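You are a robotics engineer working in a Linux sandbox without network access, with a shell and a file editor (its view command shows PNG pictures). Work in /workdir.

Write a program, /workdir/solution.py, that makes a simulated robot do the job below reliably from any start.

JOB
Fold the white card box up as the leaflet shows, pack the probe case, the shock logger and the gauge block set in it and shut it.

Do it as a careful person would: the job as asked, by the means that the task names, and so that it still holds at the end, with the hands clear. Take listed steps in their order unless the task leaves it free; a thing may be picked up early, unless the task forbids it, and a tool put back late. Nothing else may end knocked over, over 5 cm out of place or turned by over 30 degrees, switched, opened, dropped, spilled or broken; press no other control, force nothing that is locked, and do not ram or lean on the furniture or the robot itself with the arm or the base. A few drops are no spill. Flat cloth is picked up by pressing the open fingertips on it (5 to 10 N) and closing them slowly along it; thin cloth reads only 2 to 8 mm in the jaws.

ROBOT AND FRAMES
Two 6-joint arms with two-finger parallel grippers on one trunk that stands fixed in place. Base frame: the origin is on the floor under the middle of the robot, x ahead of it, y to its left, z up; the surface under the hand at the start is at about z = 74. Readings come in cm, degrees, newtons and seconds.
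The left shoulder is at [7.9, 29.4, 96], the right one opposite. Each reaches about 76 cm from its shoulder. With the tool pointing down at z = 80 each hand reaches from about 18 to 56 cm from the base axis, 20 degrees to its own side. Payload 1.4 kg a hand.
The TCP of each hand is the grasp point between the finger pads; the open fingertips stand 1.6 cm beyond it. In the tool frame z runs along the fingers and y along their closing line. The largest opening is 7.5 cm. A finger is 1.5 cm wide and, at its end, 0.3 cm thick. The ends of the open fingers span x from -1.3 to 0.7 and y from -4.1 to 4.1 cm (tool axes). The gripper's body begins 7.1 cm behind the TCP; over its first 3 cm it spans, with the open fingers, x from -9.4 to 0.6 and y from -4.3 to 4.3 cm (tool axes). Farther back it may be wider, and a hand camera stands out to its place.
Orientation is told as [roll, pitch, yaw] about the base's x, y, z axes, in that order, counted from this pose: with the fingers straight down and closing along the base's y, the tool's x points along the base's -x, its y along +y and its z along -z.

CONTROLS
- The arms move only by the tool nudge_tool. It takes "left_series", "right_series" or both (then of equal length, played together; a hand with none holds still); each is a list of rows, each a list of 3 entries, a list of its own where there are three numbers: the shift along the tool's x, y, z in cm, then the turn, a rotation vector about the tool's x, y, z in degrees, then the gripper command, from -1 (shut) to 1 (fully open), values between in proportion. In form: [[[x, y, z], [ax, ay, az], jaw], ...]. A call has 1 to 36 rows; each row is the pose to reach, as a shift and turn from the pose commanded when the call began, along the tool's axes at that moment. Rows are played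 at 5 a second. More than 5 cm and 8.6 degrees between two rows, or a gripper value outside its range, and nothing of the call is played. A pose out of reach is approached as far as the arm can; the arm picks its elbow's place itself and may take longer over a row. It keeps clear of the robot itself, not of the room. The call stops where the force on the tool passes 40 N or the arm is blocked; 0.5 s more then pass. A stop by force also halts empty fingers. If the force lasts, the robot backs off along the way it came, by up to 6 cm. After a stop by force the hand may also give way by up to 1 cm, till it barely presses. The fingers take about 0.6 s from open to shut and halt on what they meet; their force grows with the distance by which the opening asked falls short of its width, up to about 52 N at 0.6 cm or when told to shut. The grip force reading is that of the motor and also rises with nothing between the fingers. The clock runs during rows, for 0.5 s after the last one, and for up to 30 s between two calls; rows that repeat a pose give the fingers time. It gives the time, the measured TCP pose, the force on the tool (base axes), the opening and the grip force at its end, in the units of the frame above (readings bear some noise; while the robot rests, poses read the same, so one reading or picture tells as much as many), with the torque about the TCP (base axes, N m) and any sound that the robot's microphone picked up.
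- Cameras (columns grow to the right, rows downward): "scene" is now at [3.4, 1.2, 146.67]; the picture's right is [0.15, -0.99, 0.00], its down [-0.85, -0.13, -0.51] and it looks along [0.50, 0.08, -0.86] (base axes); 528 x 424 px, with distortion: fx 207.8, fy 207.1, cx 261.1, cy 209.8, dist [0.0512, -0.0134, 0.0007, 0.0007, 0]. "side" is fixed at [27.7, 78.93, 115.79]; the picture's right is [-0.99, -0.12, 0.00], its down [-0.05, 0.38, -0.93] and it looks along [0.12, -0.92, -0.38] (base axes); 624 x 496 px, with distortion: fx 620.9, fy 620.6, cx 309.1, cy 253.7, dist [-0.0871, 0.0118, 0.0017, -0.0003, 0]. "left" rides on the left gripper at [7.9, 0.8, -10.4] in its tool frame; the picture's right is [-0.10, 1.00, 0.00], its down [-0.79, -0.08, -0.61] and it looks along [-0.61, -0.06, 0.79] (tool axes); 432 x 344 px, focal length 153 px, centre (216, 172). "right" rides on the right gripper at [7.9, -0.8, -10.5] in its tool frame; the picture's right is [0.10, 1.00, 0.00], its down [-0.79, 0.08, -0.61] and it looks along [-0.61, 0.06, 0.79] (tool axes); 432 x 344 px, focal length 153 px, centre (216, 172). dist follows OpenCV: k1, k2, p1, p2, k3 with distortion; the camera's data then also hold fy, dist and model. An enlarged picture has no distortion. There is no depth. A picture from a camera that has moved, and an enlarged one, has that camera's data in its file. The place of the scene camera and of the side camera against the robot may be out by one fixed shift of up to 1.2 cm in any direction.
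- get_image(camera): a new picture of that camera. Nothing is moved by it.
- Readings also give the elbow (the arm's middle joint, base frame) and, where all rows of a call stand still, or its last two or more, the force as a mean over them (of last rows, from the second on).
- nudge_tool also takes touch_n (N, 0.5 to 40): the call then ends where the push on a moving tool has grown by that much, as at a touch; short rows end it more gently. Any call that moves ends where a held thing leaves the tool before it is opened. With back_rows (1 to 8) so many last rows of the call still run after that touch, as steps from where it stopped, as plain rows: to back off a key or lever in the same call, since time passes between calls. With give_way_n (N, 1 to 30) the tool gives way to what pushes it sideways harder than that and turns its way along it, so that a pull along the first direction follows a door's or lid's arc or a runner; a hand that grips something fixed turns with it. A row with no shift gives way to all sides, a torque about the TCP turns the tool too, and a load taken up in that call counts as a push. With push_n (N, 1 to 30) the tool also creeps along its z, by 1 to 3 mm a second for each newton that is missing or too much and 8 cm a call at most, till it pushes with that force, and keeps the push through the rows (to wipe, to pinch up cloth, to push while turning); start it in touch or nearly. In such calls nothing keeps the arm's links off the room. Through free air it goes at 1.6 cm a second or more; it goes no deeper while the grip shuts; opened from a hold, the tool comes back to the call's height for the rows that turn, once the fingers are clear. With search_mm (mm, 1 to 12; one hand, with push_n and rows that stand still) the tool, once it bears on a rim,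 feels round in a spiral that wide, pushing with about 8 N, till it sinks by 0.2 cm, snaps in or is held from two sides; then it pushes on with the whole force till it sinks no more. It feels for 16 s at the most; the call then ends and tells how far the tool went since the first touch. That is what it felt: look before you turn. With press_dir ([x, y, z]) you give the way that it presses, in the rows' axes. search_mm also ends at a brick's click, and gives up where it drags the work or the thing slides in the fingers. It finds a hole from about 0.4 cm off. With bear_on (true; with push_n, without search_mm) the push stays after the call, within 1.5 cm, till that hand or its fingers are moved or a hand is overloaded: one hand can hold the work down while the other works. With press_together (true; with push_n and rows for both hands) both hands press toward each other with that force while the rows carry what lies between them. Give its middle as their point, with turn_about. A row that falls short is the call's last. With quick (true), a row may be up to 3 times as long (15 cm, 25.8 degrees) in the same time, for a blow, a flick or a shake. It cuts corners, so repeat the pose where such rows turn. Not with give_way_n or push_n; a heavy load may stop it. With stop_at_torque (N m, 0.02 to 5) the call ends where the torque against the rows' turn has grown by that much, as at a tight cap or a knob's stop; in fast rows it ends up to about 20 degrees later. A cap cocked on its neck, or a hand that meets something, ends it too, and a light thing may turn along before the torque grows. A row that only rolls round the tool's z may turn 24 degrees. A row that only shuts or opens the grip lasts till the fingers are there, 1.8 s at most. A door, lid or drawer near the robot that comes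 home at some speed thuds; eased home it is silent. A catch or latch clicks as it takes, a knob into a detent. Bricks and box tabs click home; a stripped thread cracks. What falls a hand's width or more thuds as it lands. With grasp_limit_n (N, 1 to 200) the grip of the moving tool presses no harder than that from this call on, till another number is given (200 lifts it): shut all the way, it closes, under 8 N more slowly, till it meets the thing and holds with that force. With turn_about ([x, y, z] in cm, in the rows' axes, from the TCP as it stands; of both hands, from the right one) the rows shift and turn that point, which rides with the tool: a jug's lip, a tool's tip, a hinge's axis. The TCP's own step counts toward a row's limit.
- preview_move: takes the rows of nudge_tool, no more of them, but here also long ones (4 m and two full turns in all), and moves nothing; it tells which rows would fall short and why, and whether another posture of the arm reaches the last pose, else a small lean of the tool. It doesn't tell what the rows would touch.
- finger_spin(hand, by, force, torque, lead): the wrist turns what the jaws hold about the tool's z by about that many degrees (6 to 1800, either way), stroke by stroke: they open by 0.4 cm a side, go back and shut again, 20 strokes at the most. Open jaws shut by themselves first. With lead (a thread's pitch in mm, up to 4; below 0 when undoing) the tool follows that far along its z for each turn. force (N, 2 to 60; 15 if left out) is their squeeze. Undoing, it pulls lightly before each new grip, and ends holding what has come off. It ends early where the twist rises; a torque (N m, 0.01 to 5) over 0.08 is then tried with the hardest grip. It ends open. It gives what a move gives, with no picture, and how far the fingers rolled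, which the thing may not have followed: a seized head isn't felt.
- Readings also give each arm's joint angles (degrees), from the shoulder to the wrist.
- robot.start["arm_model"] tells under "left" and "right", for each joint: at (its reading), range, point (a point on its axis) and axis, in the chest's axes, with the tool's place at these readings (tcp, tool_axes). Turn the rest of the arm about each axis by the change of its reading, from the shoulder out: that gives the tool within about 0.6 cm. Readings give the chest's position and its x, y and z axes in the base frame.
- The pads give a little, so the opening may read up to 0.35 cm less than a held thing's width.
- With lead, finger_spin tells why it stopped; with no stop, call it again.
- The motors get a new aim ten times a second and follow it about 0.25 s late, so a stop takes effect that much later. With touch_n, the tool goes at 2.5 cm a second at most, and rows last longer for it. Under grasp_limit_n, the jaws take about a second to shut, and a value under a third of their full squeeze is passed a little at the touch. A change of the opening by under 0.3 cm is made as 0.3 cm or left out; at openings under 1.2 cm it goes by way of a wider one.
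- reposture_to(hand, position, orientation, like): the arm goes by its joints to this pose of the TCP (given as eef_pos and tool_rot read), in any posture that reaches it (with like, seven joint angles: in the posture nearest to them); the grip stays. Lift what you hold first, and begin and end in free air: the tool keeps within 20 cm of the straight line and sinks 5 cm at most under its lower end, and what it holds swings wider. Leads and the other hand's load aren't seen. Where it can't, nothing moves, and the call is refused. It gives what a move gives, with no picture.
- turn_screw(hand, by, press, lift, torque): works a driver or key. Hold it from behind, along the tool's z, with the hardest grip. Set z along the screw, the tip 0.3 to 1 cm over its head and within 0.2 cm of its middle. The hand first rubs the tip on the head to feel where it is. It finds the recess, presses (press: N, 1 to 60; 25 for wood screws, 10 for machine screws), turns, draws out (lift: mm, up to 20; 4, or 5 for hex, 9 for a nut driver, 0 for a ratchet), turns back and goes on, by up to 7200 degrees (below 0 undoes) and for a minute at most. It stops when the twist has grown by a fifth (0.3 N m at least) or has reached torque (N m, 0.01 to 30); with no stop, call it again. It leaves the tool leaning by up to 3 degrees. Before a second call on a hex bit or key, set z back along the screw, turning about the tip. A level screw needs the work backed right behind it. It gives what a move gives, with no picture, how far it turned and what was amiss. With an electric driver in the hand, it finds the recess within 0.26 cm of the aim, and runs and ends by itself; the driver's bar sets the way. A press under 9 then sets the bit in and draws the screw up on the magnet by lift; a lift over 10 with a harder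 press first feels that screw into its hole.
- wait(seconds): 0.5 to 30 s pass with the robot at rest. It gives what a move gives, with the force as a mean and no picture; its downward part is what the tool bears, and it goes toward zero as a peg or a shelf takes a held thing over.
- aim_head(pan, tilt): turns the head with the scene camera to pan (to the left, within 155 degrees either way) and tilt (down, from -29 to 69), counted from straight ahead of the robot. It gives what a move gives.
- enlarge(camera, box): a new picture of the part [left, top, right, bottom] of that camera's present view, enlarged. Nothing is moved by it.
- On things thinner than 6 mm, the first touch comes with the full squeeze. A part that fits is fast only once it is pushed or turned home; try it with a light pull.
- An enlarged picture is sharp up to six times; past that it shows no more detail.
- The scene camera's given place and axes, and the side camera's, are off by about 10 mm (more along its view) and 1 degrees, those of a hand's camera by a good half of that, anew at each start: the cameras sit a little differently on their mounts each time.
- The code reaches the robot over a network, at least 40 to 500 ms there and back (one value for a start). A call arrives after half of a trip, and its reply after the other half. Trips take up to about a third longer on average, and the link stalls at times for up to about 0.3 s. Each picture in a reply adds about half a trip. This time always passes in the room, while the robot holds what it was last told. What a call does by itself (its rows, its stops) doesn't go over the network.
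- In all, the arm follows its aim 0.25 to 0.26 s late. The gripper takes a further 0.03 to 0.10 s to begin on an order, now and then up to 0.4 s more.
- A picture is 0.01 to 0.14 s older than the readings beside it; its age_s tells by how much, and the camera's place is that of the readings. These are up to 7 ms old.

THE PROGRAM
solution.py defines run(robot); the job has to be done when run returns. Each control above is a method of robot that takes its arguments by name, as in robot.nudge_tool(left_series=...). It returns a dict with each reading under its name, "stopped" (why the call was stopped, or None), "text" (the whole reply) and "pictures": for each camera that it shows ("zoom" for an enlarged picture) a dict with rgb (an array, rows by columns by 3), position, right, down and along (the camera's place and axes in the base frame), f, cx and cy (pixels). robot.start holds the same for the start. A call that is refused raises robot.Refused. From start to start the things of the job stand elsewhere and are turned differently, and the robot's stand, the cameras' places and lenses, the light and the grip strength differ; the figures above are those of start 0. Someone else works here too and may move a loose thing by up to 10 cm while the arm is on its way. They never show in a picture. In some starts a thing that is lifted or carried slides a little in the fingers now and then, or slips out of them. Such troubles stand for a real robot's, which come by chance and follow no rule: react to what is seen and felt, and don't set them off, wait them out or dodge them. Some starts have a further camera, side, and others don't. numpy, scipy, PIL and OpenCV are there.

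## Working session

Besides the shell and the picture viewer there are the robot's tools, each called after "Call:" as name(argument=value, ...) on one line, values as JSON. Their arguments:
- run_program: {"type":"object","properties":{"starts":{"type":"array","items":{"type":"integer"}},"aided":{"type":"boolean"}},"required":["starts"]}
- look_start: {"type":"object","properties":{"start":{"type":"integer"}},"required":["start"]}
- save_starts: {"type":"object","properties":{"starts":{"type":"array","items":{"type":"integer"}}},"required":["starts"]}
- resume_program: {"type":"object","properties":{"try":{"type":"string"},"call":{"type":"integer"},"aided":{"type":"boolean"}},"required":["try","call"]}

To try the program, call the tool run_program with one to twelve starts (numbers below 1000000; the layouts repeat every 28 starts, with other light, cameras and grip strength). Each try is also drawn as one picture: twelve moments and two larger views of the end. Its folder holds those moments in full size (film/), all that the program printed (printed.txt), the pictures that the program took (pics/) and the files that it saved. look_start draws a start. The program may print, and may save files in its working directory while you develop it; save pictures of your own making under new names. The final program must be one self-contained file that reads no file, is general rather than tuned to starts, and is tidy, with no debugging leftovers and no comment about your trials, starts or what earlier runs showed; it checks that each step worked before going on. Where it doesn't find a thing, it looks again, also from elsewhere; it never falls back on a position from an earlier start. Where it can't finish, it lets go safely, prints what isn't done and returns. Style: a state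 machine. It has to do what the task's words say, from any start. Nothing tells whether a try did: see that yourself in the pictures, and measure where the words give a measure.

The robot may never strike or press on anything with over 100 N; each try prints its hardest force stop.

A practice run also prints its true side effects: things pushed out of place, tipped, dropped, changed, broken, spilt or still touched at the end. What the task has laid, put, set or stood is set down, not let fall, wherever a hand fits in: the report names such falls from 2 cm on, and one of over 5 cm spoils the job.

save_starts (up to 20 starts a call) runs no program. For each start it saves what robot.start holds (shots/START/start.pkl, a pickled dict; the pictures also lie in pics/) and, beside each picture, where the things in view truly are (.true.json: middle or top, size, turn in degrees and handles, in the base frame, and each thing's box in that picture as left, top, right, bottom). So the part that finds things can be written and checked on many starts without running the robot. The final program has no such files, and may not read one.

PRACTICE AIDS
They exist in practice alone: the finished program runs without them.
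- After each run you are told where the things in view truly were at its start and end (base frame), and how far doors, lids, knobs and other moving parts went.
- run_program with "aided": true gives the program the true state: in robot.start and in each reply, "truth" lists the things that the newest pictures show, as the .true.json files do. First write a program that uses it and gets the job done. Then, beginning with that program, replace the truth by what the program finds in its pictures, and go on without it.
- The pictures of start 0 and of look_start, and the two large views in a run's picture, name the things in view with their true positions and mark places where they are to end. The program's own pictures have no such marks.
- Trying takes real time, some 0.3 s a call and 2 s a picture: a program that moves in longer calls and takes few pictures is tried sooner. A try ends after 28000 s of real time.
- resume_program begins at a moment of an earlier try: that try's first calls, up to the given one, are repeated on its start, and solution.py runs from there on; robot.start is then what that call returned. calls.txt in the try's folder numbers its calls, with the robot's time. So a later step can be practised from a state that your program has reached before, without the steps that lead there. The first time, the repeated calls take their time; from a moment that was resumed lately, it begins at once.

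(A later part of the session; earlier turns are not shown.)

```bash
cd /workdir; cat src/e_fold.py
```

```text
# ---------------------------------------------------------------- flaps that lie flat

class Straddle:
    """The right hand across a crease: one fingertip pins the card, the other works on the flap."""

    # Place along the crease, width of the flap, side of the camera, pitch, room inside the crease.
    FLAPS = {"side": (-2.5, 4.9, (-1, 0, 0), 0, 5.2), "wing": (-22, 4.07, (-1, 0, 0), 0, 5.2),
             "top": (1.5, 5.23, (0, 1, 0), 10, 3.8), "flap": (3, 4.05, (0, 1, 0), 0, 5.2)}
    PRESS = 18.0

    def __init__(self, rig, name):
        self.rig, self.name, self.arm = rig, name, rig.arms["right"]
        along, self.width, across, self.pitch, self.room = self.FLAPS[name.rstrip("+-")]
        self.out, self.across = vec(*PANELS[name][2], 0), vec(*across)
        self.origin = crease(name)[0] * (1, 1, 0) + along * np.abs(self.across)
        self.outer = np.sign(np.cross(-UP, self.across) @ self.out)

    def pose(self, inset, height, roll, opening):
        tip = self.origin - inset * self.out + (height + 0.2 * sind(max(roll, 0)) + 0.55 * sind(self.pitch)) * UP
        down = sind(roll) * self.out - cosd(roll) * UP
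        return aim(tip, cosd(self.pitch) * down - sind(self.pitch) * self.across, self.across,
                   vec(0, -self.outer * opening / 2, 1.6))

    def extremes(self):
        return [("right", self.pose(OPEN - self.width - 0.7, CARD, -2.3, OPEN), OPEN),
                ("right", self.pose(3.0, CARD, 34, 5.0), 5.0)]

    def pinned(self, inset, roll, opening, jaw, share=0.0):
        """A stop that presses the inner tip down; `share` of the load goes to the outer one."""
        point = vec(0, self.outer * opening * (share - 0.5), 1.6)
        return self.pose(inset, CARD, roll, opening), jaw, -self.PRESS * UP, point

    def inset(self):
        tip = vec(0, -self.outer * self.arm.opening / 2, 1.6)
        return (self.origin - apply(self.rig.local("right"), tip)) @ self.out

    def angle(self):
        """How steeply the flap stands, from its crease to its edge."""
        poses = panel_poses(self.rig.estimate.angles())
        last = "inner" if self.name == "top" else self.name
        edge = apply(inverse(poses[PANELS[self.name][0]]) @ poses[last],
                     self.origin + self.width * self.out + CARD / 2 * UP) - self.origin
        return max(np.degrees(np.arctan2(edge[2] - CARD / 2, edge @ self.out)), 0.0)

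    def hover(self, bounds=None):
        self.rig.travel("right", self.pose(min(6.0, self.room), 7.5, 0, OPEN), OPEN, 7.5)
        self.rig.look("right", bounds and {self.name: bounds})

    def stroke(self, least):
        """Straddle the flap, squeeze it down to the opening `least` and roll about the inner tip, once."""
        rig, angle = self.rig, self.angle()
        flat = angle < 4
        reach = self.width * cosd(angle)
        inset = min(4.4, self.room, OPEN - reach - (0.7 if flat else 1.1))
        start = -2.3 if angle < 20 else 0.0
        end, squeeze = (25.0, 18.0) if flat else (38.0, 11.0)
        above = self.pose(inset, 0.8 + self.width * sind(angle), start, OPEN)
        rig.move("right", [(raised(above, 2), OPEN), (above, OPEN)], 2.0)
        rig.trim("right")
        rig.look("right")
        down = self.pinned(inset, start, OPEN, OPEN, 0.25 * flat)
        rig.move("right", [(self.pose(inset, CARD, start, OPEN), OPEN), down], 0.8)
        inset = self.inset()
        span = inset + reach
        first = least and least + 0.7
        stops = [(down[0], first, *down[2:]), self.pinned(inset, start, first or span, first, 0.25 * flat)]
        for roll in np.linspace(start, end, int((end - start) / 7.5) + 2)[1:]:
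            jaw = np.interp(roll, (start, end), (first, least))
            stops.append(self.pinned(inset, roll, jaw or span - 1.5 * (roll / 38) ** 2, jaw))
        whole = rig.move("right", stops + stops[-1:], 3.0, grasp_limit_n=squeeze)
        if whole and not least and angle > 18 and self.arm.opening > 1:
            inset = self.inset()
            rig.move("right", [self.pinned(inset, end, opening, 0) for opening in (3.5, 2.5) + (1.5,) * 5],
                     3.0, grasp_limit_n=30)
        inset, opening = self.inset(), self.arm.opening
        rig.move("right", [(self.pose(inset, 0.6, end, opening), opening)] * 2
                 + [(self.pose(inset, 0.9, end, OPEN), OPEN)] * 3
                 + [(self.pose(inset + 1.5, 5.0, end * 0.7, OPEN), OPEN)], 3.0)
        rig.disturb(0.7, 2.0)

    def fold(self, goal, least=0.0):
        """Stroke after stroke, until the flap stays at an angle."""
        self.hover()
        for _ in range(10):
            if self.angle() >= goal:
                return
            first = self.angle()
            self.stroke(least)
            self.hover((max(0, first - 9), 111))
        raise Trouble("the %s does not rise" % self.name)

    def overbend(self, crush, dwell):
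        """Push a steep flap over and hold it hard there, so that it springs back to upright only."""
        rig, radius, first = self.rig, self.width - 1.0, self.angle()

        def pushing(angle, force=0.0, slant=0.0, off=0.0):
            roll = np.interp(angle, (80, 125), (0, 6))
            reach, height = (radius * vec(cosd(angle), sind(angle)) + (off + CARD / 2) * vec(sind(angle), -cosd(angle))
                             - OPEN * vec(cosd(roll), sind(roll)))
            return (self.pose(-reach, height + CARD / 2 - 0.2 * sind(roll), roll, OPEN), OPEN,
                    -force * (cosd(slant) * UP + sind(slant) * self.out), vec(0, self.outer * OPEN / 2, 1.6))

        start = pushing(first, off=1.2)[0]
        rig.travel("right", raised(start, 2), OPEN, 7.5)
        rig.look("right")
        rig.move("right", [(start, OPEN)] + [pushing(angle, 3 * (angle - first) / (135 - first), 180 - angle)
                                             for angle in np.linspace(first, 135, 6)], 0.7)
        for stop in crush:
            rig.move("right", [pushing(*stop)] * 2, 0.6)
        DBG("crushed")
        rig.wait(dwell)
        rig.move("right", [pushing(angle) for angle in (135, 120, 100, 80)] + [(raised(pushing(70)[0], 4), OPEN)], 1.0)
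        rig.disturb(0.3, 1.0)
        self.hover((57, 114))


# ---------------------------------------------------------------- holding the work

def on_card(x, azimuth, lean):
    return leaning(vec(x, 0, CARD), azimuth, lean, azimuth)


def hold(rig, hand, pose, force):
    """Press both fingertips on the card."""
    rig.travel(hand, raised(pose, 7), 6.0)
    rig.look(hand)
    rig.travel(hand, raised(pose, 1.5), 6.0, 0)
    rig.look(hand)
    rig.move(hand, [(pose, 6.0), (pose, 6.0, -force * UP)], 0.8)
    if apply(rig.local(hand), TIP)[2] > 1.6:
        raise Trouble("the %s hand did not get down on the card" % hand)


def across_front(spot, lean, pitch, point=TIP, along=2.5):
    """Tool pose that closes across the front wall, with `point` at a spot (x, z) of its section."""
    turn = rot((0, 1, 0), lean) @ rot((-1, 0, 0), pitch)
    return aim(vec(spot[0], along, spot[1]), turn @ -UP, turn @ vec(0, 1, 0), point)


def on_front(height):
    return across_front((7.8, height), 0, 25, along=0)


def grip_front(rig):
    """Take the finished front wall between the left fingers."""
    rig.travel("left", on_front(7), 4.5)
    rig.look("left")
    rig.move("left", [(on_front(2), 4.5)] * 2 + [(on_front(2), 0)] * 3 + [(on_front(2), 0, -6 * UP)], 1.5)
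    rig.disturb(0.4, 2)
    if not 0.5 < rig.arms["left"].opening < 1.4:
        raise Trouble("the front wall is not in the grip")


# ---------------------------------------------------------------- ears

# For each ear: its angle, the camera's azimuth and the tool's lean (slopes in x and y).
EAR_ATTITUDES = {
    "front ear+": ((0, -2, 0.58, 0.22), (35, -35, 0.6, 0.0), (85, 5, 0.95, 0.05), (115, 20, 0.8, 0.0),
                   (155, 25, 0.45, -0.15)),
    "front ear-": ((0, 8, 0.85, 0.0), (40, 45, 0.8, 0.35), (90, 0, 0.95, 0.1), (115, -20, 0.85, 0.2),
                   (155, -25, 0.55, 0.35)),
    "back ear+": ((0, 15, -0.05, 0.25), (45, 45, -0.2, 0.2), (90, 88, -0.3, 0.0), (120, 80, -0.3, -0.12),
                  (155, 70, -0.25, -0.15)),
    "back ear-": ((0, 170, -0.3, -0.2), (45, 135, -0.4, 0.05), (90, 90, -0.3, 0.2), (120, 60, -0.2, 0.25),
                  (155, 30, -0.1, 0.28)),
}


def blade_contact(turn, direction, dip):
    """The point of the shut fingers, from their tip, that leads in a direction, up to a height above it."""
    t = np.linspace(0, 4, 17)
    edges = [np.c_[x, s * y, -t] for x, y in ((0.6 + 0 * t, 0.27 + 0.155 * t), (-0.55 - 0.93 * t, 0.3 + 0 * t))
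             for s in (1, -1)]
    points = np.vstack(edges) @ turn.T
    points = points[points[:, 2] <= dip]
    lead = points @ direction
    weights = np.exp((lead - lead.max()) / 0.15)
    middle = weights @ points / weights.sum()
    return middle + direction * (lead.max() - middle @ direction)


def at_ear(rig, name, angle, clearance=0.0):
    """Pose of the shut fingers low against the outer face of an ear that stands at an angle."""
    end, side = np.sign(PANELS[name][1][0]), 1 if name.endswith("+") else -1
    ear = panel_poses({**rig.estimate.angles(), name: angle})[name]
    rows = np.array(EAR_ATTITUDES[name], float)
    camera, *lean = (np.interp(angle, rows[:, 0], column) for column in rows.T[1:])
    attitude = aim(np.zeros(3), -vec(*lean, 1), heading(camera))
    spot = apply(ear, vec(end * (EAR_X + 4.5), side * (FLOOR_Y + 1.15), -clearance))
    return rigid(None, spot - blade_contact(attitude[:3, :3], ear[:3, 2], 1.2) * (1, 1, 0)) @ attitude


def fold_ear(rig, hand, name, final):
    """Sweep an ear of a standing side inward, and let it set well past square."""
    def pose(angle, clearance=0.0):
        return at_ear(rig, name, angle, clearance)

    rig.travel(hand, raised(pose(rig.angle(name), 1.2), 6), 0, 8)
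    rig.look(hand)
    first = rig.angle(name)
    sweep = [(pose(angle), 0) for angle in np.arange(final, first, -12)[::-1]]
    rig.move(hand, [(raised(pose(first, 1.2), 4), 0), (pose(first, 1.2), 0)] + sweep + [(pose(final, -0.4), 0)], 1.2)
    DBG(name)
    rig.wait(12)
    rig.move(hand, [(pose(angle), 0) for angle in (125, 105, 90, 78)] + [(raised(pose(75), 7), 0)], 1.5)
    rig.disturb(0.3, 1)
    rig.look(hand, {name: (-15, 111)})


# ---------------------------------------------------------------- the front wall

# Angles of the front wall, its top and the inner wall, and the push on that.
LIFT = ((25, 8, 45, 2), (45, 10, 48, 2), (65, 12, 50, 2), (85, 14, 52, 2.5), (94, 20, 58, 3.5), (94, 28, 64, 4))
# The same angles, the tool's lean, the play behind the front wall, the push and the backing force.
ROLL = ((75, 35, 12, 45, 1, 0, 0), (90, 42, 14, 45, 1, 2, 0), (91, 58, 26, 45, 0.6, 3, 0), (91, 68, 32, 42, 0.2, 4, 1),
        (90, 75, 40, 36, 0, 4, 2), (90, 80, 50, 30, 0, 4, 4), (90, 83, 62, 22, 0, 4, 5), (90, 85, 75, 12, 0, 4, 6))


def on_inner(rig, front, top, inner, radius, off=0.0):
    """Place (x, z) on the inner wall's outer face, and the way that a push there goes."""
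    pose = panel_poses({**rig.estimate.angles(), "front": front, "top": top, "inner": inner})["inner"]
    return apply(pose, vec(INNER_X + radius, 0, -off))[[0, 2]], pose[:3, 2]


def watch_front(rig, unknown=None):
    rig.travel("left", across_front((14, 11), 20, 20), OPEN, 0)
    rig.look("left", unknown)


def lift_front(rig):
    """Push the front wall up by its raised inner wall, and bend that level."""
    def stop(spot, push=np.zeros(3)):
        return across_front(spot, 45, 20), 0, push

    rig.travel("left", stop((20.5, 8))[0], 0)
    rig.look("left")
    rig.move("left", [stop((20, 3.5))])
    rig.trim("left")
    rig.move("left", [stop((19, 1.3)), stop((16.8, 1.3), vec(-1, 0, 0.7)), stop((15.4, 2.6), vec(-1.5, 0, 1))], 0.8)
    for *angles, force in LIFT:
        spot, way = on_inner(rig, *angles, 3.2, 0.25)
        rig.move("left", [stop(spot, force * way)], 0.8)
    DBG("lifted")
    rig.wait(2)
    rig.move("left", [stop((6.5, 8)), stop((10, 8.5)), stop((14, 9))], 1.5)
    rig.estimate.expect("top", 34, 6)
    rig.disturb(0.2, 0.7)
    watch_front(rig, {"front": (0, 81)})


def roll_front(rig):
    """Roll the inner wall over the ears with one fingertip, backed by the other, and squeeze the two flat."""
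    def rolling(front, top, inner, lean, off, press, backing):
        spot, way = on_inner(rig, front, top, inner, 3.0)
        outward = vec(sind(front), -cosd(front))
        depth = (vec(FLOOR_X, CARD / 2) - spot) @ outward + CARD / 2 + off
        opening = max(depth / (vec(cosd(lean), -sind(lean)) @ outward), 0.8)
        tip = vec(0, -opening / 2, 1.6)
        return across_front(spot, lean, 20, tip), opening, press * way - vec(backing, 0, 0), tip

    spot = on_inner(rig, *(rig.angle(name) for name in ("front", "top", "inner")), 2.6)[0]
    start = across_front(spot, 45, 20, vec(0, -2, 1.6))
    rig.travel("left", rigid(None, (3, 0, 2)) @ start, 4.0, 0)
    rig.move("left", [(rigid(None, (2, 0, 0)) @ start, 4.0), (start, 4.0)], 0.8)
    for step in ROLL:
        rig.move("left", [rolling(*step)] * 2, 0.6)
        DBG("roll %d" % (step[1] + step[2]))
    low, backing = across_front((7.9, 1.6), 0, 20), vec(-3, 0, 0)
    rig.move("left", [(across_front((7.4, 2.9), 4, 20), 2.6, backing)] * 2 + [(low, 2.6, backing)] * 3
             + [(low, 1.3, backing)] * 4 + [(low, 0, backing)] * 5, 0.8)
    DBG("squeezed")
    return rig.arms["left"].opening < 1.3


def lock_front(rig):
    """Rock the wall in a light grip so that the tabs find their slots, then press them home. Gives the clicks."""
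    def holding(lean):
        return across_front((7.8, 1.2), lean, 20)

    clicks = rig.clicks
    rig.travel("left", raised(holding(0), 5.5), 4, 8)
    rig.look("left")
    rig.move("left", [(holding(0), 4)] * 2, 1.5)
    rig.move("left", [(holding(0), 0)] * 8, grasp_limit_n=10)
    rig.move("left", [(holding(lean), 0) for lean in (4, -4, -8, 0) for _ in range(6)])
    DBG("rocked")
    rig.let_go("left", 4.0)
    rig.disturb(0.3, 1)
    top = leaning(vec(7.6, 0, 5.4), 0, 5, 0)
    rig.travel("left", raised(top, 2), 3.0, 8)
    rig.look("left")
    rig.move("left", [(top, 3.0, -force * UP) for force in (0, 4, 8, 12, 16, 20) for _ in range(3)], 0.6)
    DBG("pressed")
    rig.let_go("left")
    return rig.clicks - clicks
```

```bash
cd /workdir; cat src/f_lid.py src/g_place.py
```

```text
# ---------------------------------------------------------------- the lid

def on_lid(rig, back, lid, radius, off=0.3):
    """A spot on the middle line of the lid's outer face, and the way that a push there goes."""
    pose = panel_poses({**rig.estimate.angles(), "back": back, "lid": lid})["lid"]
    return apply(pose, vec(LID_X - radius, 0, -off)), pose[:3, 2]


def at_flap(rig, back, lid, clear=0.0):
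    flap = panel_poses({**rig.estimate.angles(), "back": back, "lid": lid})["flap"]
    return aim(apply(flap, vec(FLAP_X - 1.8 - clear, 3.0, CARD / 2)), flap[:3, 0], vec(0, 1, 0))


def lift_lid(rig):
    """Take the standing flap and lift the lid by it, far enough to get a finger under it afterwards."""
    rig.travel("right", at_flap(rig, 0, 0, 5), 4)
    rig.look("right")
    rig.move("right", [(at_flap(rig, 0, 0), 4)] * 2 + [(at_flap(rig, 0, 0), 0)] * 3, 1.5, grasp_limit_n=20)
    rig.move("right", [(at_flap(rig, *angles), 0, UP) for angles in ((8, 5), (18, 6), (28, 6), (38, 6))], 1.5)
    DBG("lid lifted")
    rig.wait(2)
    rig.move("right", [(at_flap(rig, 28, 4), 0), (at_flap(rig, 18, 0), 0)], 1.5)
    rig.move("right", [(at_flap(rig, 18, 0), 4)] * 3 + [(at_flap(rig, 18, 0, 6), 4)], 2.0, grasp_limit_n=200)
    rig.disturb(0.2, 0.7)
    rig.look("right", {"back": (0, 45)})


def behind(spot, lean):
    return leaning(spot + vec(0, 3, 0), 147, lean, 57)


def get_behind_lid(rig):
    """Bring the shut right fingers down beyond the lid's end, to where they can get under it."""
    spot = on_lid(rig, rig.angle("back"), rig.angle("lid"), 13)[0]
    low = vec(spot[0], 0, max(1.5, spot[2] - 3))
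    rig.travel("right", behind(vec(low[0] - 5, 0, spot[2] + 9), 20), 0, spot[2] + 9)
    rig.move("right", [(behind(low + vec(-7, 0, 4.5), 55), 0)])
    rig.trim("right")
    rig.move("right", [(behind(low + vec(-5, 0, 1), 55), 0), (behind(low, 55), 0)], 1.5)


def raise_back(rig):
    """Push the lid up from behind until the back wall stands against its ears."""
    get_behind_lid(rig)
    path = [(back, 6) for back in np.linspace(rig.angle("back") + 10, 92, 6)] + [(92, 18)]
    rig.move("right", [(behind(spot, 55), 0, way) for spot, way in (on_lid(rig, *angles, 13) for angles in path)], 1.5)
    DBG("back up")
    rig.wait(8)
    rig.move("right", [(behind(on_lid(rig, back, 0, 13)[0], 55), 0) for back in (80, 65, 50, 38, 28)], 2.0)


def shoehorn(lean, depth):
    """Stop at which the fingers straddle the front wall, the inner one lying on its top as a ramp."""
    opening = (1.1 + sind(lean)) / cosd(lean) + 0.3
    tip = vec(7.2, 5.25) - depth * vec(sind(lean), cosd(lean))
    return across_front(tip, lean, 20, vec(0, -opening / 2, 1.6), 0.5), opening


def shut_lid(rig):
    """Push the lid over with the right hand while a left finger leads its flap inside the front wall."""
    def push(*path, step=0.7):
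        stops = []
        for back, lid, force in path:
            spot, way = on_lid(rig, back, lid, 11)
            stops.append((behind(spot - vec(0, 1.5, 0), np.interp(lid, (0, 90), (55, 35))), 0, force * way))
        rig.move("right", stops, step)

    rig.travel("left", raised(shoehorn(45, 1.0)[0], 3), 4.0)
    rig.look("left")
    rig.move("left", [(shoehorn(45, 1.0)[0], 4.0)] + [shoehorn(45, 1.0)] * 2, 1.0)
    push((55, 0, 1), (70, 4, 1), (90, 10, 1), (90, 30, 1), (90, 45, 1), (90, 55, 1), (90, 63, 1), step=1.5)
    DBG("ajar")
    rig.move("left", [shoehorn(lean, 1.0) for lean in (35, 25)], 1.0)
    push((90, 68, 2), (90, 73, 3), (90, 78, 3), (90, 81, 3))
    DBG("flap in")
    rig.move("left", [(shoehorn(lean, depth)[0], 3.0) for lean, depth in ((25, 1), (35, 0.3), (40, -1), (45, -6))], 0.7)
    push((90, 86, 3), (90, 90, 3), (90, 90, 4))
    DBG("lid down")
    rig.wait(2)
    rig.let_go("right", height=10)


# ---------------------------------------------------------------- the goods

GRASP_HEIGHT = 0.75  # of the fingertips over the bottom of the goods


def over_goods(place, lean, tilt):
    """Pose that grasps goods at a place (x, y, azimuth), leaning along them and tilted across them."""
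    turn = rot(heading(place[2]), tilt) @ rot(heading(place[2] + 90), lean)
    return aim(vec(place[0], place[1], TABLE + 0.4 + GRASP_HEIGHT), turn @ -UP, turn @ heading(place[2]))


def choose_grasp(rig, place, opening):
    """The most upright grasp (base frame) that the left arm can take clear of its stand, and its lean."""
    options = [(abs(tilt) + 0.3 * abs(lean - 30) + 4 * (sind(place[2] + flip) < -0.3), flip, lean, tilt)
               for flip in (0, 180) for lean in (30, 38, 22) for tilt in range(-30, 31, 5)]
    for _, flip, lean, tilt in sorted(options):
        pose = over_goods((place[0], place[1], place[2] + flip), lean, tilt)
        points = np.vstack([hand_points(raised(pose, lift), opening) for lift in (0, 6)])
        if (stand_clearance(points).min() > 0 and rig.plan.clearance("tall", points).min() > 0
                and rig.reaches("left", [pose, raised(pose, 7)])):
            return pose, lean
    raise Trouble("the goods lie out of reach")


def spot_goods(rig, name):
    view = rig.picture("left")
    return sight_goods(view, view.camera, name)


def pick(rig, name, place):
    """Take one of the goods, which lay at about this place. Gives the lean of the hand along it."""
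    width = GOODS[name][1]
    opening = min(width + 2.6, OPEN)
    for height in (7, 3, 3, 3):
        pose, lean = choose_grasp(rig, place, opening)
        rig.travel("left", raised(inverse(rig.box()) @ pose, height), opening, 8)
        seen = spot_goods(rig, name)
        if seen is None:
            raise Trouble("the %s is not where it was" % name)
        moved, place = np.linalg.norm(seen[:2] - place[:2]), seen
        if height < 7 and moved < 1:
            break
    pose, lean = choose_grasp(rig, place, opening)
    pose = inverse(rig.box()) @ pose
    rig.move("left", [(raised(pose, 2.5), opening)] + [(pose, opening)] * 2 + [(pose, 0)] * 3, 1.5, grasp_limit_n=40)
    if abs(rig.arms["left"].opening - width) > 0.7:
        raise Trouble("the %s is not in the grip" % name)
    return lean


def put(rig, name, lean, place):
    """Carry what the left hand holds to a place (x, y) on the box's floor and set it down."""
    width, arm = GOODS[name][1], rig.arms["left"]
    pose = leaning(vec(place[0], place[1], CARD + GRASP_HEIGHT), 0, lean, 0)
    rows = rig.journey("left", rig.box() @ raised(pose, 6), 0, 7.5)
    if not rig.play({"left": rows}, carrying=True) or arm.opening < width - 0.7:
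        raise Trouble("the %s slipped from the grip" % name)
    rig.trim("left")
    rig.glance("left")
    rig.move("left", [(raised(pose, 5), 0), (pose, 0), (pose, 0, -2 * UP)], 1.0, carrying=True)
    DBG("put")
    rig.let_go("left", max(arm.opening, width) + 0.6)
    rig.disturb(0.4, 1.5)


# ---------------------------------------------------------------- where the blank has to lie

HOLD_SIDES = on_card(16, 20, 25)
HOLD_FRONT = on_card(-5.5, 180, 37)
HOLD_LID = on_card(2, 0, 33)
BEST_PLACE = planar(40, -11.5, TABLE, 90)


def hand_points(pose, opening):
    return apply(pose, np.vstack(hand_hulls(opening) + WRIST_HULLS))


def stand_clearance(points):
    """How far points (base frame) are from the room that the robot keeps round its own stand."""
    return np.maximum(points[..., 0] - 20, points[..., 2] - 92)


def demands(rig, step):
    """The far-flung (hand, pose, opening) of a step, and how much the left and the right arm's posture matter."""
    if step in ("side+", "side-"):
        return Straddle(rig, step).extremes() + [("left", HOLD_SIDES, 6)], (0.3, 0.5)
    if step in EAR_ATTITUDES:
        hand = "left" if step.startswith("front") else "right"
        poses = [(hand, at_ear(rig, step, angle, 1), 0) for angle in (-10, 40, 90, 150)]
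        if hand == "left":
            return poses + [("right", HOLD_FRONT, 6)], (0.7, 0.2)
        return poses + [("left", on_front(2), 1)], (0.4, 0.5)
    if step == "top":
        return Straddle(rig, step).extremes(), (0.2, 0.4)
    if step == "front":
        spots = (((19, 1.3), 45), ((4.5, 5), 45), ((7.8, 1.2), -8))
        return [("left", across_front(spot, lean, 20), 4) for spot, lean in spots] + [("right", HOLD_FRONT, 6)], (1.2, 0.2)
    if step in ("wing+", "wing-", "flap"):
        return Straddle(rig, step).extremes() + [("left", HOLD_LID, 6)], (0.4, 0.6)
    poses = [("right", behind(vec(*spot), lean), 0) for *spot, lean in ((-33, 0, 2.5, 55), (-6, 0, 18, 55), (2, 0, 6, 35))]
    poses += [("left", leaning(vec(0, y, 7), 0, 30, 0), 5) for y in (-5, 5)]
    return poses + [("left", HOLD_LID, 6), ("left", shoehorn(25, 1)[0], 2)], (0.7, 0.5)


def card_points(angles):
    names, points, _ = edge_samples(1.5)
    poses = panel_poses(angles)
    return np.array([apply(poses[name], point) for name, point in zip(names, points)])


def crowding(rig, places, card, hands, margin):
    """For each place (x, y, yaw): by how much the card and the hands would come too near to anything."""
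    def placed(points):
        c, s = cosd(places[:, 2:]), sind(places[:, 2:])
        x, y, z = points.T
        return np.stack(np.broadcast_arrays(places[:, :1] + c * x - s * y, places[:, 1:2] + s * x + c * y, z + TABLE), -1)

    plan, both = rig.plan, np.vstack([card, hands])
    floor = np.c_[rectangle(-FLOOR_X, FLOOR_X, -FLOOR_Y, FLOOR_Y), np.zeros(4)]
    rooms = [plan.clearance("tray", placed(both[both[:, 2] < 1.6])) - 0.3,
             plan.clearance("tall", placed(both)) - 0.5 + 0.45 * both[:, 2],
             plan.clearance("edge", placed(floor)) - 0.5,
             placed(card)[..., 0] - 12]
    if len(hands):
        rooms.append(stand_clearance(placed(hands)))
    return sum(np.maximum(margin - room.min(axis=1), 0) for room in rooms)


def choose_place(rig, step):
    """A better place (x, y, yaw) for the blank during a step, or None if it lies well enough."""
    poses, weights = demands(rig, step)
    card = card_points(rig.estimate.angles())
    hands = np.vstack([hand_points(pose, opening) for _, pose, opening in poses])

    def costs(places, margin):
        total = 5 * crowding(rig, places, card, hands, margin)
        for hand, weight in zip(HANDS, weights):
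            base = rig.arms[hand].chain.points[0]
            x, y = (base[:2] - places[:, :2]).T
            c, s = cosd(places[:, 2]), sind(places[:, 2])
            best = apply(inverse(BEST_PLACE), base)
            total += weight * np.hypot(c * x + s * y - best[0], c * y - s * x - best[1])
        return total

    def reachable(x, y, yaw):
        return all(rig.reaches(hand, [planar(x, y, TABLE, yaw) @ pose], 2) for hand, pose, _ in poses)

    grid = np.stack(np.meshgrid(np.arange(30, 46.), np.arange(-26, -7.), np.arange(66, 109., 3)), -1).reshape(-1, 3)
    goal = next((place for place in grid[np.argsort(costs(grid, 0.8))[:150]] if reachable(*place)), None)
    here = rig.estimate.mean[Estimate.BOX]
    now, then = costs(np.array([here, here if goal is None else goal]), 0.0)
    DBG("place %s: %s %.1f -> %s %.1f" % (step, here.round(1), now, goal, then), False)
    return None if now < then + 3 and reachable(*here) else goal


def detour(rig, start, goal):
    """Places along a way from one place to another that keeps clear of the tray and the leaflet."""
    card, shares = card_points(rig.estimate.angles()), np.linspace(0, 1, 9)[1:, None]
    ways = [start + shares * (goal - start) + np.sin(np.pi * shares) * vec(x, y, 0)
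            for x in range(-6, 7, 2) for y in range(-6, 7, 2)]
    return min(ways, key=lambda way: crowding(rig, way, card, np.zeros((0, 3)), 0.5).sum()
               + 0.15 * np.linalg.norm(way[3, :2] - (start + goal)[:2] / 2))


def drag(rig, goal):
    """Slide the blank to a place (x, y, yaw) with both right fingertips pressed on its floor."""
    camera = rig.bearing("right", np.zeros(3))[0]
    spot = on_card(-1, camera, 15)
    rig.travel("right", raised(spot, 7), OPEN)
    rig.look("right")
    start, back = rig.estimate.mean[Estimate.BOX].copy(), inverse(rig.box())
    way = [back @ planar(x, y, TABLE, yaw) @ spot for x, y, yaw in detour(rig, start, goal)]
    rig.move("right", [(raised(spot, 1), OPEN), (spot, OPEN), (spot, OPEN, -14 * UP)], 1.2)
    slip = inverse(spot) @ rig.local("right")
    rig.move("right", [(pose @ slip, OPEN, -14 * UP) for pose in way], 1.0)
    aimed = end = way[-1] @ slip
    for _ in range(3):
        miss = end @ inverse(rig.local("right"))
        short = (end - rig.local("right"))[:3, 3] * (1, 1, 0)
        if np.linalg.norm(short) < 0.4:
            break
        aimed = rigid(None, short) @ turn_about(aimed[:3, 3], UP, azimuth_of(miss[:3, 0])) @ aimed
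        rig.move("right", [(aimed, OPEN, -14 * UP)] * 2, 1.0)
    moved = rig.tool("right") @ inverse(spot @ slip)
    rig.let_go("right")
    rig.estimate.mean[Estimate.BOX] = moved[0, 3], moved[1, 3], azimuth_of(moved[:3, 0])
    rig.disturb(0.5 + 0.05 * np.linalg.norm((goal - start)[:2]), 2 + 0.3 * abs(goal[2] - start[2]))
    rig.look("right")
```

```bash
cd /workdir; cat src/h_job.py src/c_world.py
```

```text
# ---------------------------------------------------------------- the job

CRUSH = {"side": (((137, 8, 35), (140, 13, 30), (143, 17, 27), (148, 21, 25)), 7),
         "wing": (((140, 7, 35), (147, 11, 28)), 6)}


class Job:
    """The state machine. Each state does one step, checks it and gives the next state."""

    TRIES = 4

    def __init__(self, robot):
        self.rig = Rig(robot)
        self.holds = {}
        self.packed = {}

    def run(self):
        state, failures = self.find_blank, {}
        while state:
            DBG(state.__name__, False)
            try:
                state = state()
            except Trouble as trouble:
                DBG("TROUBLE %s" % trouble)
                failures[state] = failures.get(state, 0) + 1
                if failures[state] >= self.TRIES or not self.recover():
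                    print("Not done from this step on: %s (%s)." % (state.__name__.replace("_", " "), trouble))
                    return

    # -- helpers

    def release(self, *hands):
        for hand in hands:
            if self.holds.pop(hand, None) is not None:
                self.rig.let_go(hand, max(4.5, self.rig.arms[hand].opening))

    def hold(self, hand, pose, force):
        if self.holds.get(hand) != pose.tolist():
            self.release(hand)
            self.holds[hand] = pose.tolist()
            hold(self.rig, hand, pose, force)

    def place_for(self, step):
        for _ in range(4):
            goal = choose_place(self.rig, step)
            if goal is None:
                return
            self.release(*HANDS)
            self.rig.park("left")
            drag(self.rig, goal)

    def survey(self):
        """Find the box, the tray and the leaflet from above, then the box again with the right hand's camera."""
        rig, estimate = self.rig, self.rig.estimate
        rig.plan = Plan(rig.overview())
        place, score = rig.plan.find(estimate.angles(), BEST_PLACE[:2, 3])
        DBG("survey %s %.2f" % (place, score), False)
        if score < 0.4:
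            raise Trouble("the box is not in view")
        rig.plan.chart(planar(place[0], place[1], TABLE, place[2]), estimate.angles())
        estimate.mean[Estimate.BOX] = place
        rig.disturb(1.8, 3)
        self.sight("right")
        rig.plan.offset = place[:2] - estimate.mean[:2]

    def sight(self, hand):
        """Look down on the box with one hand, from further spots if need be, and check that hand's camera."""
        rig, calibrated = self.rig, False
        for x, height in ((0, 12), (-3, 16), (3, 10)):
            spot = vec(x + 8 * (hand == "left"), 0, height + 8 * (rig.angle("back") > 20))
            azimuth, distance = rig.bearing(hand, spot)
            rig.travel(hand, leaning(spot, azimuth, np.clip(3 * (distance - 40), 0, 45), azimuth), OPEN, spot[2])
            calibrated = calibrated or rig.calibrate(hand)
            if calibrated and rig.glance(hand)[0] > 0.5:
                return
        raise Lost("the box is not where it was")

    def recover(self):
        """Take the hands off the work and find it anew. False if that fails."""
        self.holds = {}
        for _ in range(3):
            try:
                for hand in HANDS:
                    if apply(self.rig.local(hand), TIP)[2] < 8:
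                        self.rig.let_go(hand, min(OPEN, self.rig.arms[hand].opening + 2))
                self.survey()
                return True
            except Trouble:
                DBG("recovery failed")
        return False

    def raise_flap(self, name, least):
        """Fold a side or a wing up so that it stays at an angle."""
        flap = Straddle(self.rig, name)
        flap.fold(50)
        for _ in range(3):
            if flap.angle() >= least:
                return
            flap.overbend(*CRUSH[name[:-1]])
        if flap.angle() < least - 4:
            raise Trouble("the %s springs back" % name)

    def grip(self):
        if self.holds.get("left") != "front wall":
            self.release("left")
            self.holds["left"] = "front wall"
            grip_front(self.rig)

    def turn_in(self, hand, ear):
        for final in (155, 160, 165):
            fold_ear(self.rig, hand, ear, final)
            if self.rig.angle(ear) >= 84:
                return
        if self.rig.angle(ear) < 80:
            raise Trouble("the %s springs back" % ear)

    # -- states

    def find_blank(self):
        self.survey()
        self.place_for("side+")
        self.rig.park("right")
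        self.sight("left")
        return self.fold_sides

    def fold_sides(self):
        for name in ("side+", "side-"):
            if self.rig.angle(name) < 83:
                self.place_for(name)
                self.hold("left", HOLD_SIDES, 14)
                for ear in riders(name)[1:]:
                    self.rig.estimate.expect(ear, self.rig.angle(ear), 4)
                self.raise_flap(name, 83)
        self.release("left")
        return self.fold_front_ears

    def fold_front_ears(self):
        for ear in ("front ear+", "front ear-"):
            if self.rig.angle(ear) < 84:
                self.place_for(ear)
                self.hold("right", HOLD_FRONT, 14)
                self.turn_in("left", ear)
        self.release("right")
        return self.start_inner_wall

    def start_inner_wall(self):
        self.rig.park("left")
        self.place_for("top")
        Straddle(self.rig, "top").fold(22, 5.2)
        return self.raise_front_wall

    def raise_front_wall(self):
        self.place_for("front")
        self.hold("right", HOLD_FRONT, 18)
        lift_front(self.rig)
        if self.rig.angle("front") < 35:
            raise Trouble("the front wall stays down")
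        return self.roll_inner_wall

    def roll_inner_wall(self):
        rig = self.rig
        self.hold("right", HOLD_FRONT, 18)
        flat = roll_front(rig)
        rig.let_go("left", 4.0 if flat else OPEN)
        if not flat:
            rig.estimate.expect("top", 55, 10)
            rig.estimate.expect("inner", 35, 10)
            watch_front(rig, {"front": (30, 93)})
            raise Trouble("the inner wall does not go over")
        for name, angle in (("front", 90), ("top", 72), ("inner", 107), ("side+", 88), ("side-", 88),
                            ("front ear+", 90), ("front ear-", 90)):
            rig.estimate.expect(name, angle, 1.5)
        rig.disturb(0.3, 1)
        return self.lock_front_wall

    def lock_front_wall(self):
        self.release("right")
        self.rig.park("right")
        clicks = 0
        for _ in range(3):
            clicks += lock_front(self.rig)
            if clicks >= 2:
                self.rig.estimate.expect("top", 85, 1.5)
                self.rig.estimate.expect("inner", 94, 1.5)
                return self.fold_back_ears
        raise Trouble("the tabs do not click")

    def fold_back_ears(self):
        for ear in ("back ear+", "back ear-"):
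            if self.rig.angle(ear) < 84:
                self.place_for(ear)
                self.grip()
                self.turn_in("right", ear)
        self.release("left")
        return self.fold_wings_and_flap

    def fold_wings_and_flap(self):
        for name in ("wing+", "wing-"):
            if self.rig.angle(name) < 85:
                self.place_for(name)
                self.hold("left", HOLD_LID, 16)
                self.raise_flap(name, 85)
        self.place_for("flap")
        self.hold("left", HOLD_LID, 16)
        Straddle(self.rig, "flap").fold(50)
        return self.raise_back_wall

    def raise_back_wall(self):
        rig = self.rig
        self.place_for("lid")
        self.hold("left", HOLD_LID, 16)
        for _ in range(3):
            if rig.angle("back") + rig.angle("lid") < 5:
                lift_lid(rig)
        if rig.angle("back") + rig.angle("lid") < 5:
            raise Trouble("the lid stays flat")
        raise_back(rig)
        self.release("left")
        rig.estimate.expect("lid", 4, 4)
        rig.look("left", {"back": (0, 90)})
        if rig.angle("back") < 30:
            raise Trouble("the back wall stays down")
        return self.pack

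    def pack(self):
        rig = self.rig
        for name, place in (("gauge block set", (0.3, -5.1)), ("shock logger", (0.3, 5.3)), ("probe case", (-0.6, 0.2))):
            if name not in self.packed:
                lean = pick(rig, name, self.find_goods(name))
                put(rig, name, lean, place)
                rig.look("left")
                seen = spot_goods(rig, name)
                if seen is None or np.linalg.norm(apply(inverse(rig.box()), vec(*seen[:2], 0))[:2] - place) > 1.5:
                    raise Trouble("the %s is not in its place" % name)
                self.packed[name] = seen
        return self.shut

    def find_goods(self, name):
        """Look for one of the goods in the survey's picture, then with the left hand's camera."""
        rig = self.rig
        seen = sight_goods(rig.plan.view, rig.plan.view.reported, name)
        if seen is not None:
            return seen - (*rig.plan.offset, 0)
        for x, y in ((38, 18), (48, 18), (36, 2), (30, 20)):
            rig.travel("left", inverse(rig.box()) @ leaning(vec(x, y, TABLE + 16), 160, 15, 160), OPEN, 16)
            seen = spot_goods(rig, name)
            if seen is not None:
                return seen
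        raise Trouble("the %s is not in view" % name)

    def shut(self):
        rig = self.rig
        if gap(rig.local("right"), behind(on_lid(rig, 28, 0, 13)[0], 55))[0] > 5:
            get_behind_lid(rig)
        shut_lid(rig)
        rig.estimate.expect("back", 88, 3)
        rig.estimate.expect("flap", 88, 3)
        rig.estimate.expect("lid", 92, 3)
        rig.disturb(0.5, 2)
        rig.park("right")
        rig.travel("left", leaning(vec(12, 3, 12), 30, 15, 30), OPEN)
        rig.glance("left")
        rig.park("left")
        DBG("end")
        return None


def run(robot):
    Job(robot).run()


# ---------------------------------------------------------------- the table from above

GOODS = {"gauge block set": (7.0, 4.6, 1.9), "shock logger": (7.5, 4.2, 2.0), "probe case": (11.5, 3.4, 2.0)}


def goods_masks(rgb):
    """Where a picture shows the colour of each of the goods, once its colour cast is taken out."""
    pixels = rgb[::3, ::3].reshape(-1, 3) + 1
    pixels = pixels[(pixels.min(axis=1) > 90) & (pixels.max(axis=1) < 250)]
    white = np.ones(3, np.float32)
    if len(pixels) > 100:
        warmth = np.log(pixels[:, 0] / pixels[:, 2])
        grey = pixels[np.abs(warmth - np.percentile(warmth[warmth > -0.2], 15)) < 0.06]
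        white = np.median(grey / grey[:, 1:2], axis=0).astype(np.float32)
    hue, saturation, value = cv2.split(cv2.cvtColor(cv2.GaussianBlur(rgb, (0, 0), 0.6) / white, cv2.COLOR_RGB2HSV))
    strong = saturation * value > 16
    return {"gauge block set": strong & (np.abs(wrap(hue + 2)) < 14) & (saturation > 0.22),
            "shock logger": strong & (hue > 41) & (hue < 75) & (saturation > 0.22),
            "probe case": strong & (np.abs(hue - 220) < 22) & (saturation > 0.22)}


def disc(cells):
    return cv2.getStructuringElement(cv2.MORPH_ELLIPSE, (2 * cells + 1, 2 * cells + 1))


def depth_in(mask):
    return np.minimum(cv2.distanceTransform(mask.astype(np.uint8), cv2.DIST_L2, 5), 100)


def slab_corners(angles):
    """The corners of each convex piece of the card, in the box frame."""
    poses = panel_poses(angles)
    return [apply(poses[piece.panel], np.c_[piece.corners, np.full(len(piece.corners), CARD)]) for piece in PIECES]


class Plan:
    """A picture of the head camera redrawn on a grid of the table's plane, and sorted into wood and pale."""

    CELL = 0.4
    ORIGIN = vec(4.0, -76.0)
    SHAPE = (210, 340)

    def __init__(self, view):
        camera = view.reported
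        self.view, self.eye = view, camera[:3, 3]
        self.offset = np.zeros(2)
        grid = self.ORIGIN + self.CELL * np.stack(np.indices(self.SHAPE), axis=-1)
        pixels = view.project(camera, np.dstack([grid, np.full(self.SHAPE, TABLE)]))[0]
        self.rgb = view.sample(cv2.GaussianBlur(view.rgb, (0, 0), 0.8), pixels)
        self.seen = view.sample(view.usable, pixels) > 0
        r, g, b = self.rgb.transpose(2, 0, 1)
        warmth, hue = np.log((r + 3) / (b + 3)), (g - b) / np.maximum(r - b, 1)
        sample = self.seen & (np.abs(grid - (42, -15)) < (16, 40)).all(axis=2) & (r > 60)
        if sample.sum() < 500:
            raise Trouble("the table is not in view")
        sample &= warmth > np.percentile(warmth[sample], 85) - 0.15
        typical, bright = np.median(warmth[sample]), np.median(r[sample])
        self.wood = self.seen & (np.abs(warmth - typical - 0.06) < 0.24) & (hue > 0.3) & (r > 0.42 * bright)
        self.pale = self.seen & (warmth < typical - 0.2) & (warmth > typical - 0.7) & (r > 0.7 * bright)

    def cells(self, points):
        return (np.asarray(points)[..., :2] - self.ORIGIN) / self.CELL

    def shadow(self, box, angles):
        """Outlines (in cells) on the table's plane of what the card hides from the camera."""
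        outlines = []
        for corners in slab_corners(angles):
            ray = apply(box, corners) - self.eye
            outlines.append(self.cells(self.eye + ray * (TABLE - self.eye[2]) / ray[:, 2:]))
        return outlines

    @staticmethod
    def draw(outlines, shape):
        image = np.zeros(shape, np.uint8)
        for outline in outlines:
            cv2.fillConvexPoly(image, np.round(16 * outline[:, ::-1]).astype(np.int32), 1, shift=4)
        return image

    def find(self, angles, near):
        """The place (x, y, yaw) at which the blank's outline fits the pale area best, and a score up to 1."""
        half, best = 100, (-np.inf, None)
        evidence = np.pad(self.pale.astype(np.float32) - self.wood, half)
        for yaw in np.arange(20.0, 161.0, 3.0):
            box = planar(near[0], near[1], TABLE, yaw)
            inside = self.draw([cells - self.cells(near) + half for cells in self.shadow(box, angles)],
                               (2 * half + 1,) * 2)
            ring = cv2.dilate(inside, disc(4)) - inside
            pattern = (0.5 * inside / inside.sum() - 0.5 * ring / ring.sum()).astype(np.float32)
            _, score, _, (j, i) = cv2.minMaxLoc(cv2.matchTemplate(evidence, pattern, cv2.TM_CCORR))
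            if score > best[0]:
                best = (score, np.r_[self.ORIGIN + self.CELL * vec(i, j), yaw])
        return best[1], best[0]

    def chart(self, box, angles):
        """Measure for each cell how far it is from the tray, from other things and from the table's edge."""
        card = cv2.dilate(self.draw(self.shadow(box, angles), self.SHAPE), disc(2)) > 0
        wood = cv2.morphologyEx(self.wood.astype(np.uint8), cv2.MORPH_OPEN, disc(2))
        _, labels, stats, _ = cv2.connectedComponentsWithStats(wood | card)
        own = wood & (labels == 1 + stats[1:, cv2.CC_STAT_AREA].argmax())
        top = cv2.fillConvexPoly(np.zeros(self.SHAPE, np.uint8), cv2.convexHull(cv2.findNonZero(own)), 1)
        things = cv2.erode(top, disc(3)) & ~self.wood & ~card & self.seen
        things = cv2.morphologyEx(things, cv2.MORPH_OPEN, disc(2))
        _, labels = cv2.connectedComponents(things)
        coloured = np.any(list(goods_masks(self.rgb).values()), axis=0) & (things > 0)
        tray = np.isin(labels, np.flatnonzero(np.bincount(labels[coloured], minlength=1) > 40)).astype(np.uint8)
        if tray.any():
            corners = cv2.boxPoints(cv2.minAreaRect(cv2.findNonZero(tray)))
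            cv2.fillConvexPoly(tray, corners.round().astype(np.int32), 1)
        self.maps = {name: self.CELL * (depth_in(free) - depth_in(~free))
                     for name, free in (("tray", tray == 0), ("tall", (things == 0) | (tray > 0)), ("edge", top > 0))}

    def clearance(self, name, points):
        cells = self.cells(points[..., :2] + self.offset).round().astype(int)
        cells = np.clip(cells, 0, np.array(self.SHAPE) - 1)
        return self.maps[name][cells[..., 0], cells[..., 1]]


def sight_goods(view, camera, name):
    """Place (x, y, azimuth) of one of the goods lying flat, from the outline of its colour; or None."""
    mask = cv2.morphologyEx(goods_masks(view.rgb)[name].astype(np.uint8) & view.usable, cv2.MORPH_CLOSE, disc(3))
    count, labels, stats, _ = cv2.connectedComponentsWithStats(cv2.morphologyEx(mask, cv2.MORPH_OPEN, disc(1)))
    size = np.array(GOODS[name])
    corners = (np.array(list(np.ndindex(2, 2, 2))) - (0.5, 0.5, 0)) * size
    ways = np.array([heading(azimuth)[:2] for azimuth in range(0, 360, 10)])
    free = cv2.erode(view.usable, disc(3))
    for label in 1 + np.argsort(-stats[1:, cv2.CC_STAT_AREA])[:3]:
        hull = cv2.convexHull(cv2.findNonZero((labels == label).astype(np.uint8)))[:, 0]
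        rays = view.rays(camera, hull)
        if rays[:, 2].max() > -0.1:
            continue
        top = camera[:3, 3] + rays * (TABLE + CARD + size[2] - camera[2, 3]) / rays[:, 2:]
        centre, sides, turn = cv2.minAreaRect(top[:, :2].astype(np.float32))
        farthest = hull[(hull @ ways.T).argmax(axis=0)]
        open_ways = free[farthest[:, 1], farthest[:, 0]] > 0
        scale = view.f / np.linalg.norm(top.mean(axis=0) - camera[:3, 3])

        def misfit(place):
            pixels = view.project(camera, apply(planar(place[0], place[1], TABLE + CARD, place[2]), corners))[0]
            beyond = ((pixels @ ways.T).max(axis=0) - np.sum(farthest * ways, axis=1) - 0.5) / scale
            return np.where(open_ways, beyond, np.minimum(beyond, 0))

        fit = least_squares(misfit, [*centre, turn + 90 * (sides[1] > sides[0])], loss="soft_l1", f_scale=0.15)
        if open_ways.mean() > 0.6 and np.abs(fit.fun).mean() < 0.45:
            return fit.x
    return None
```

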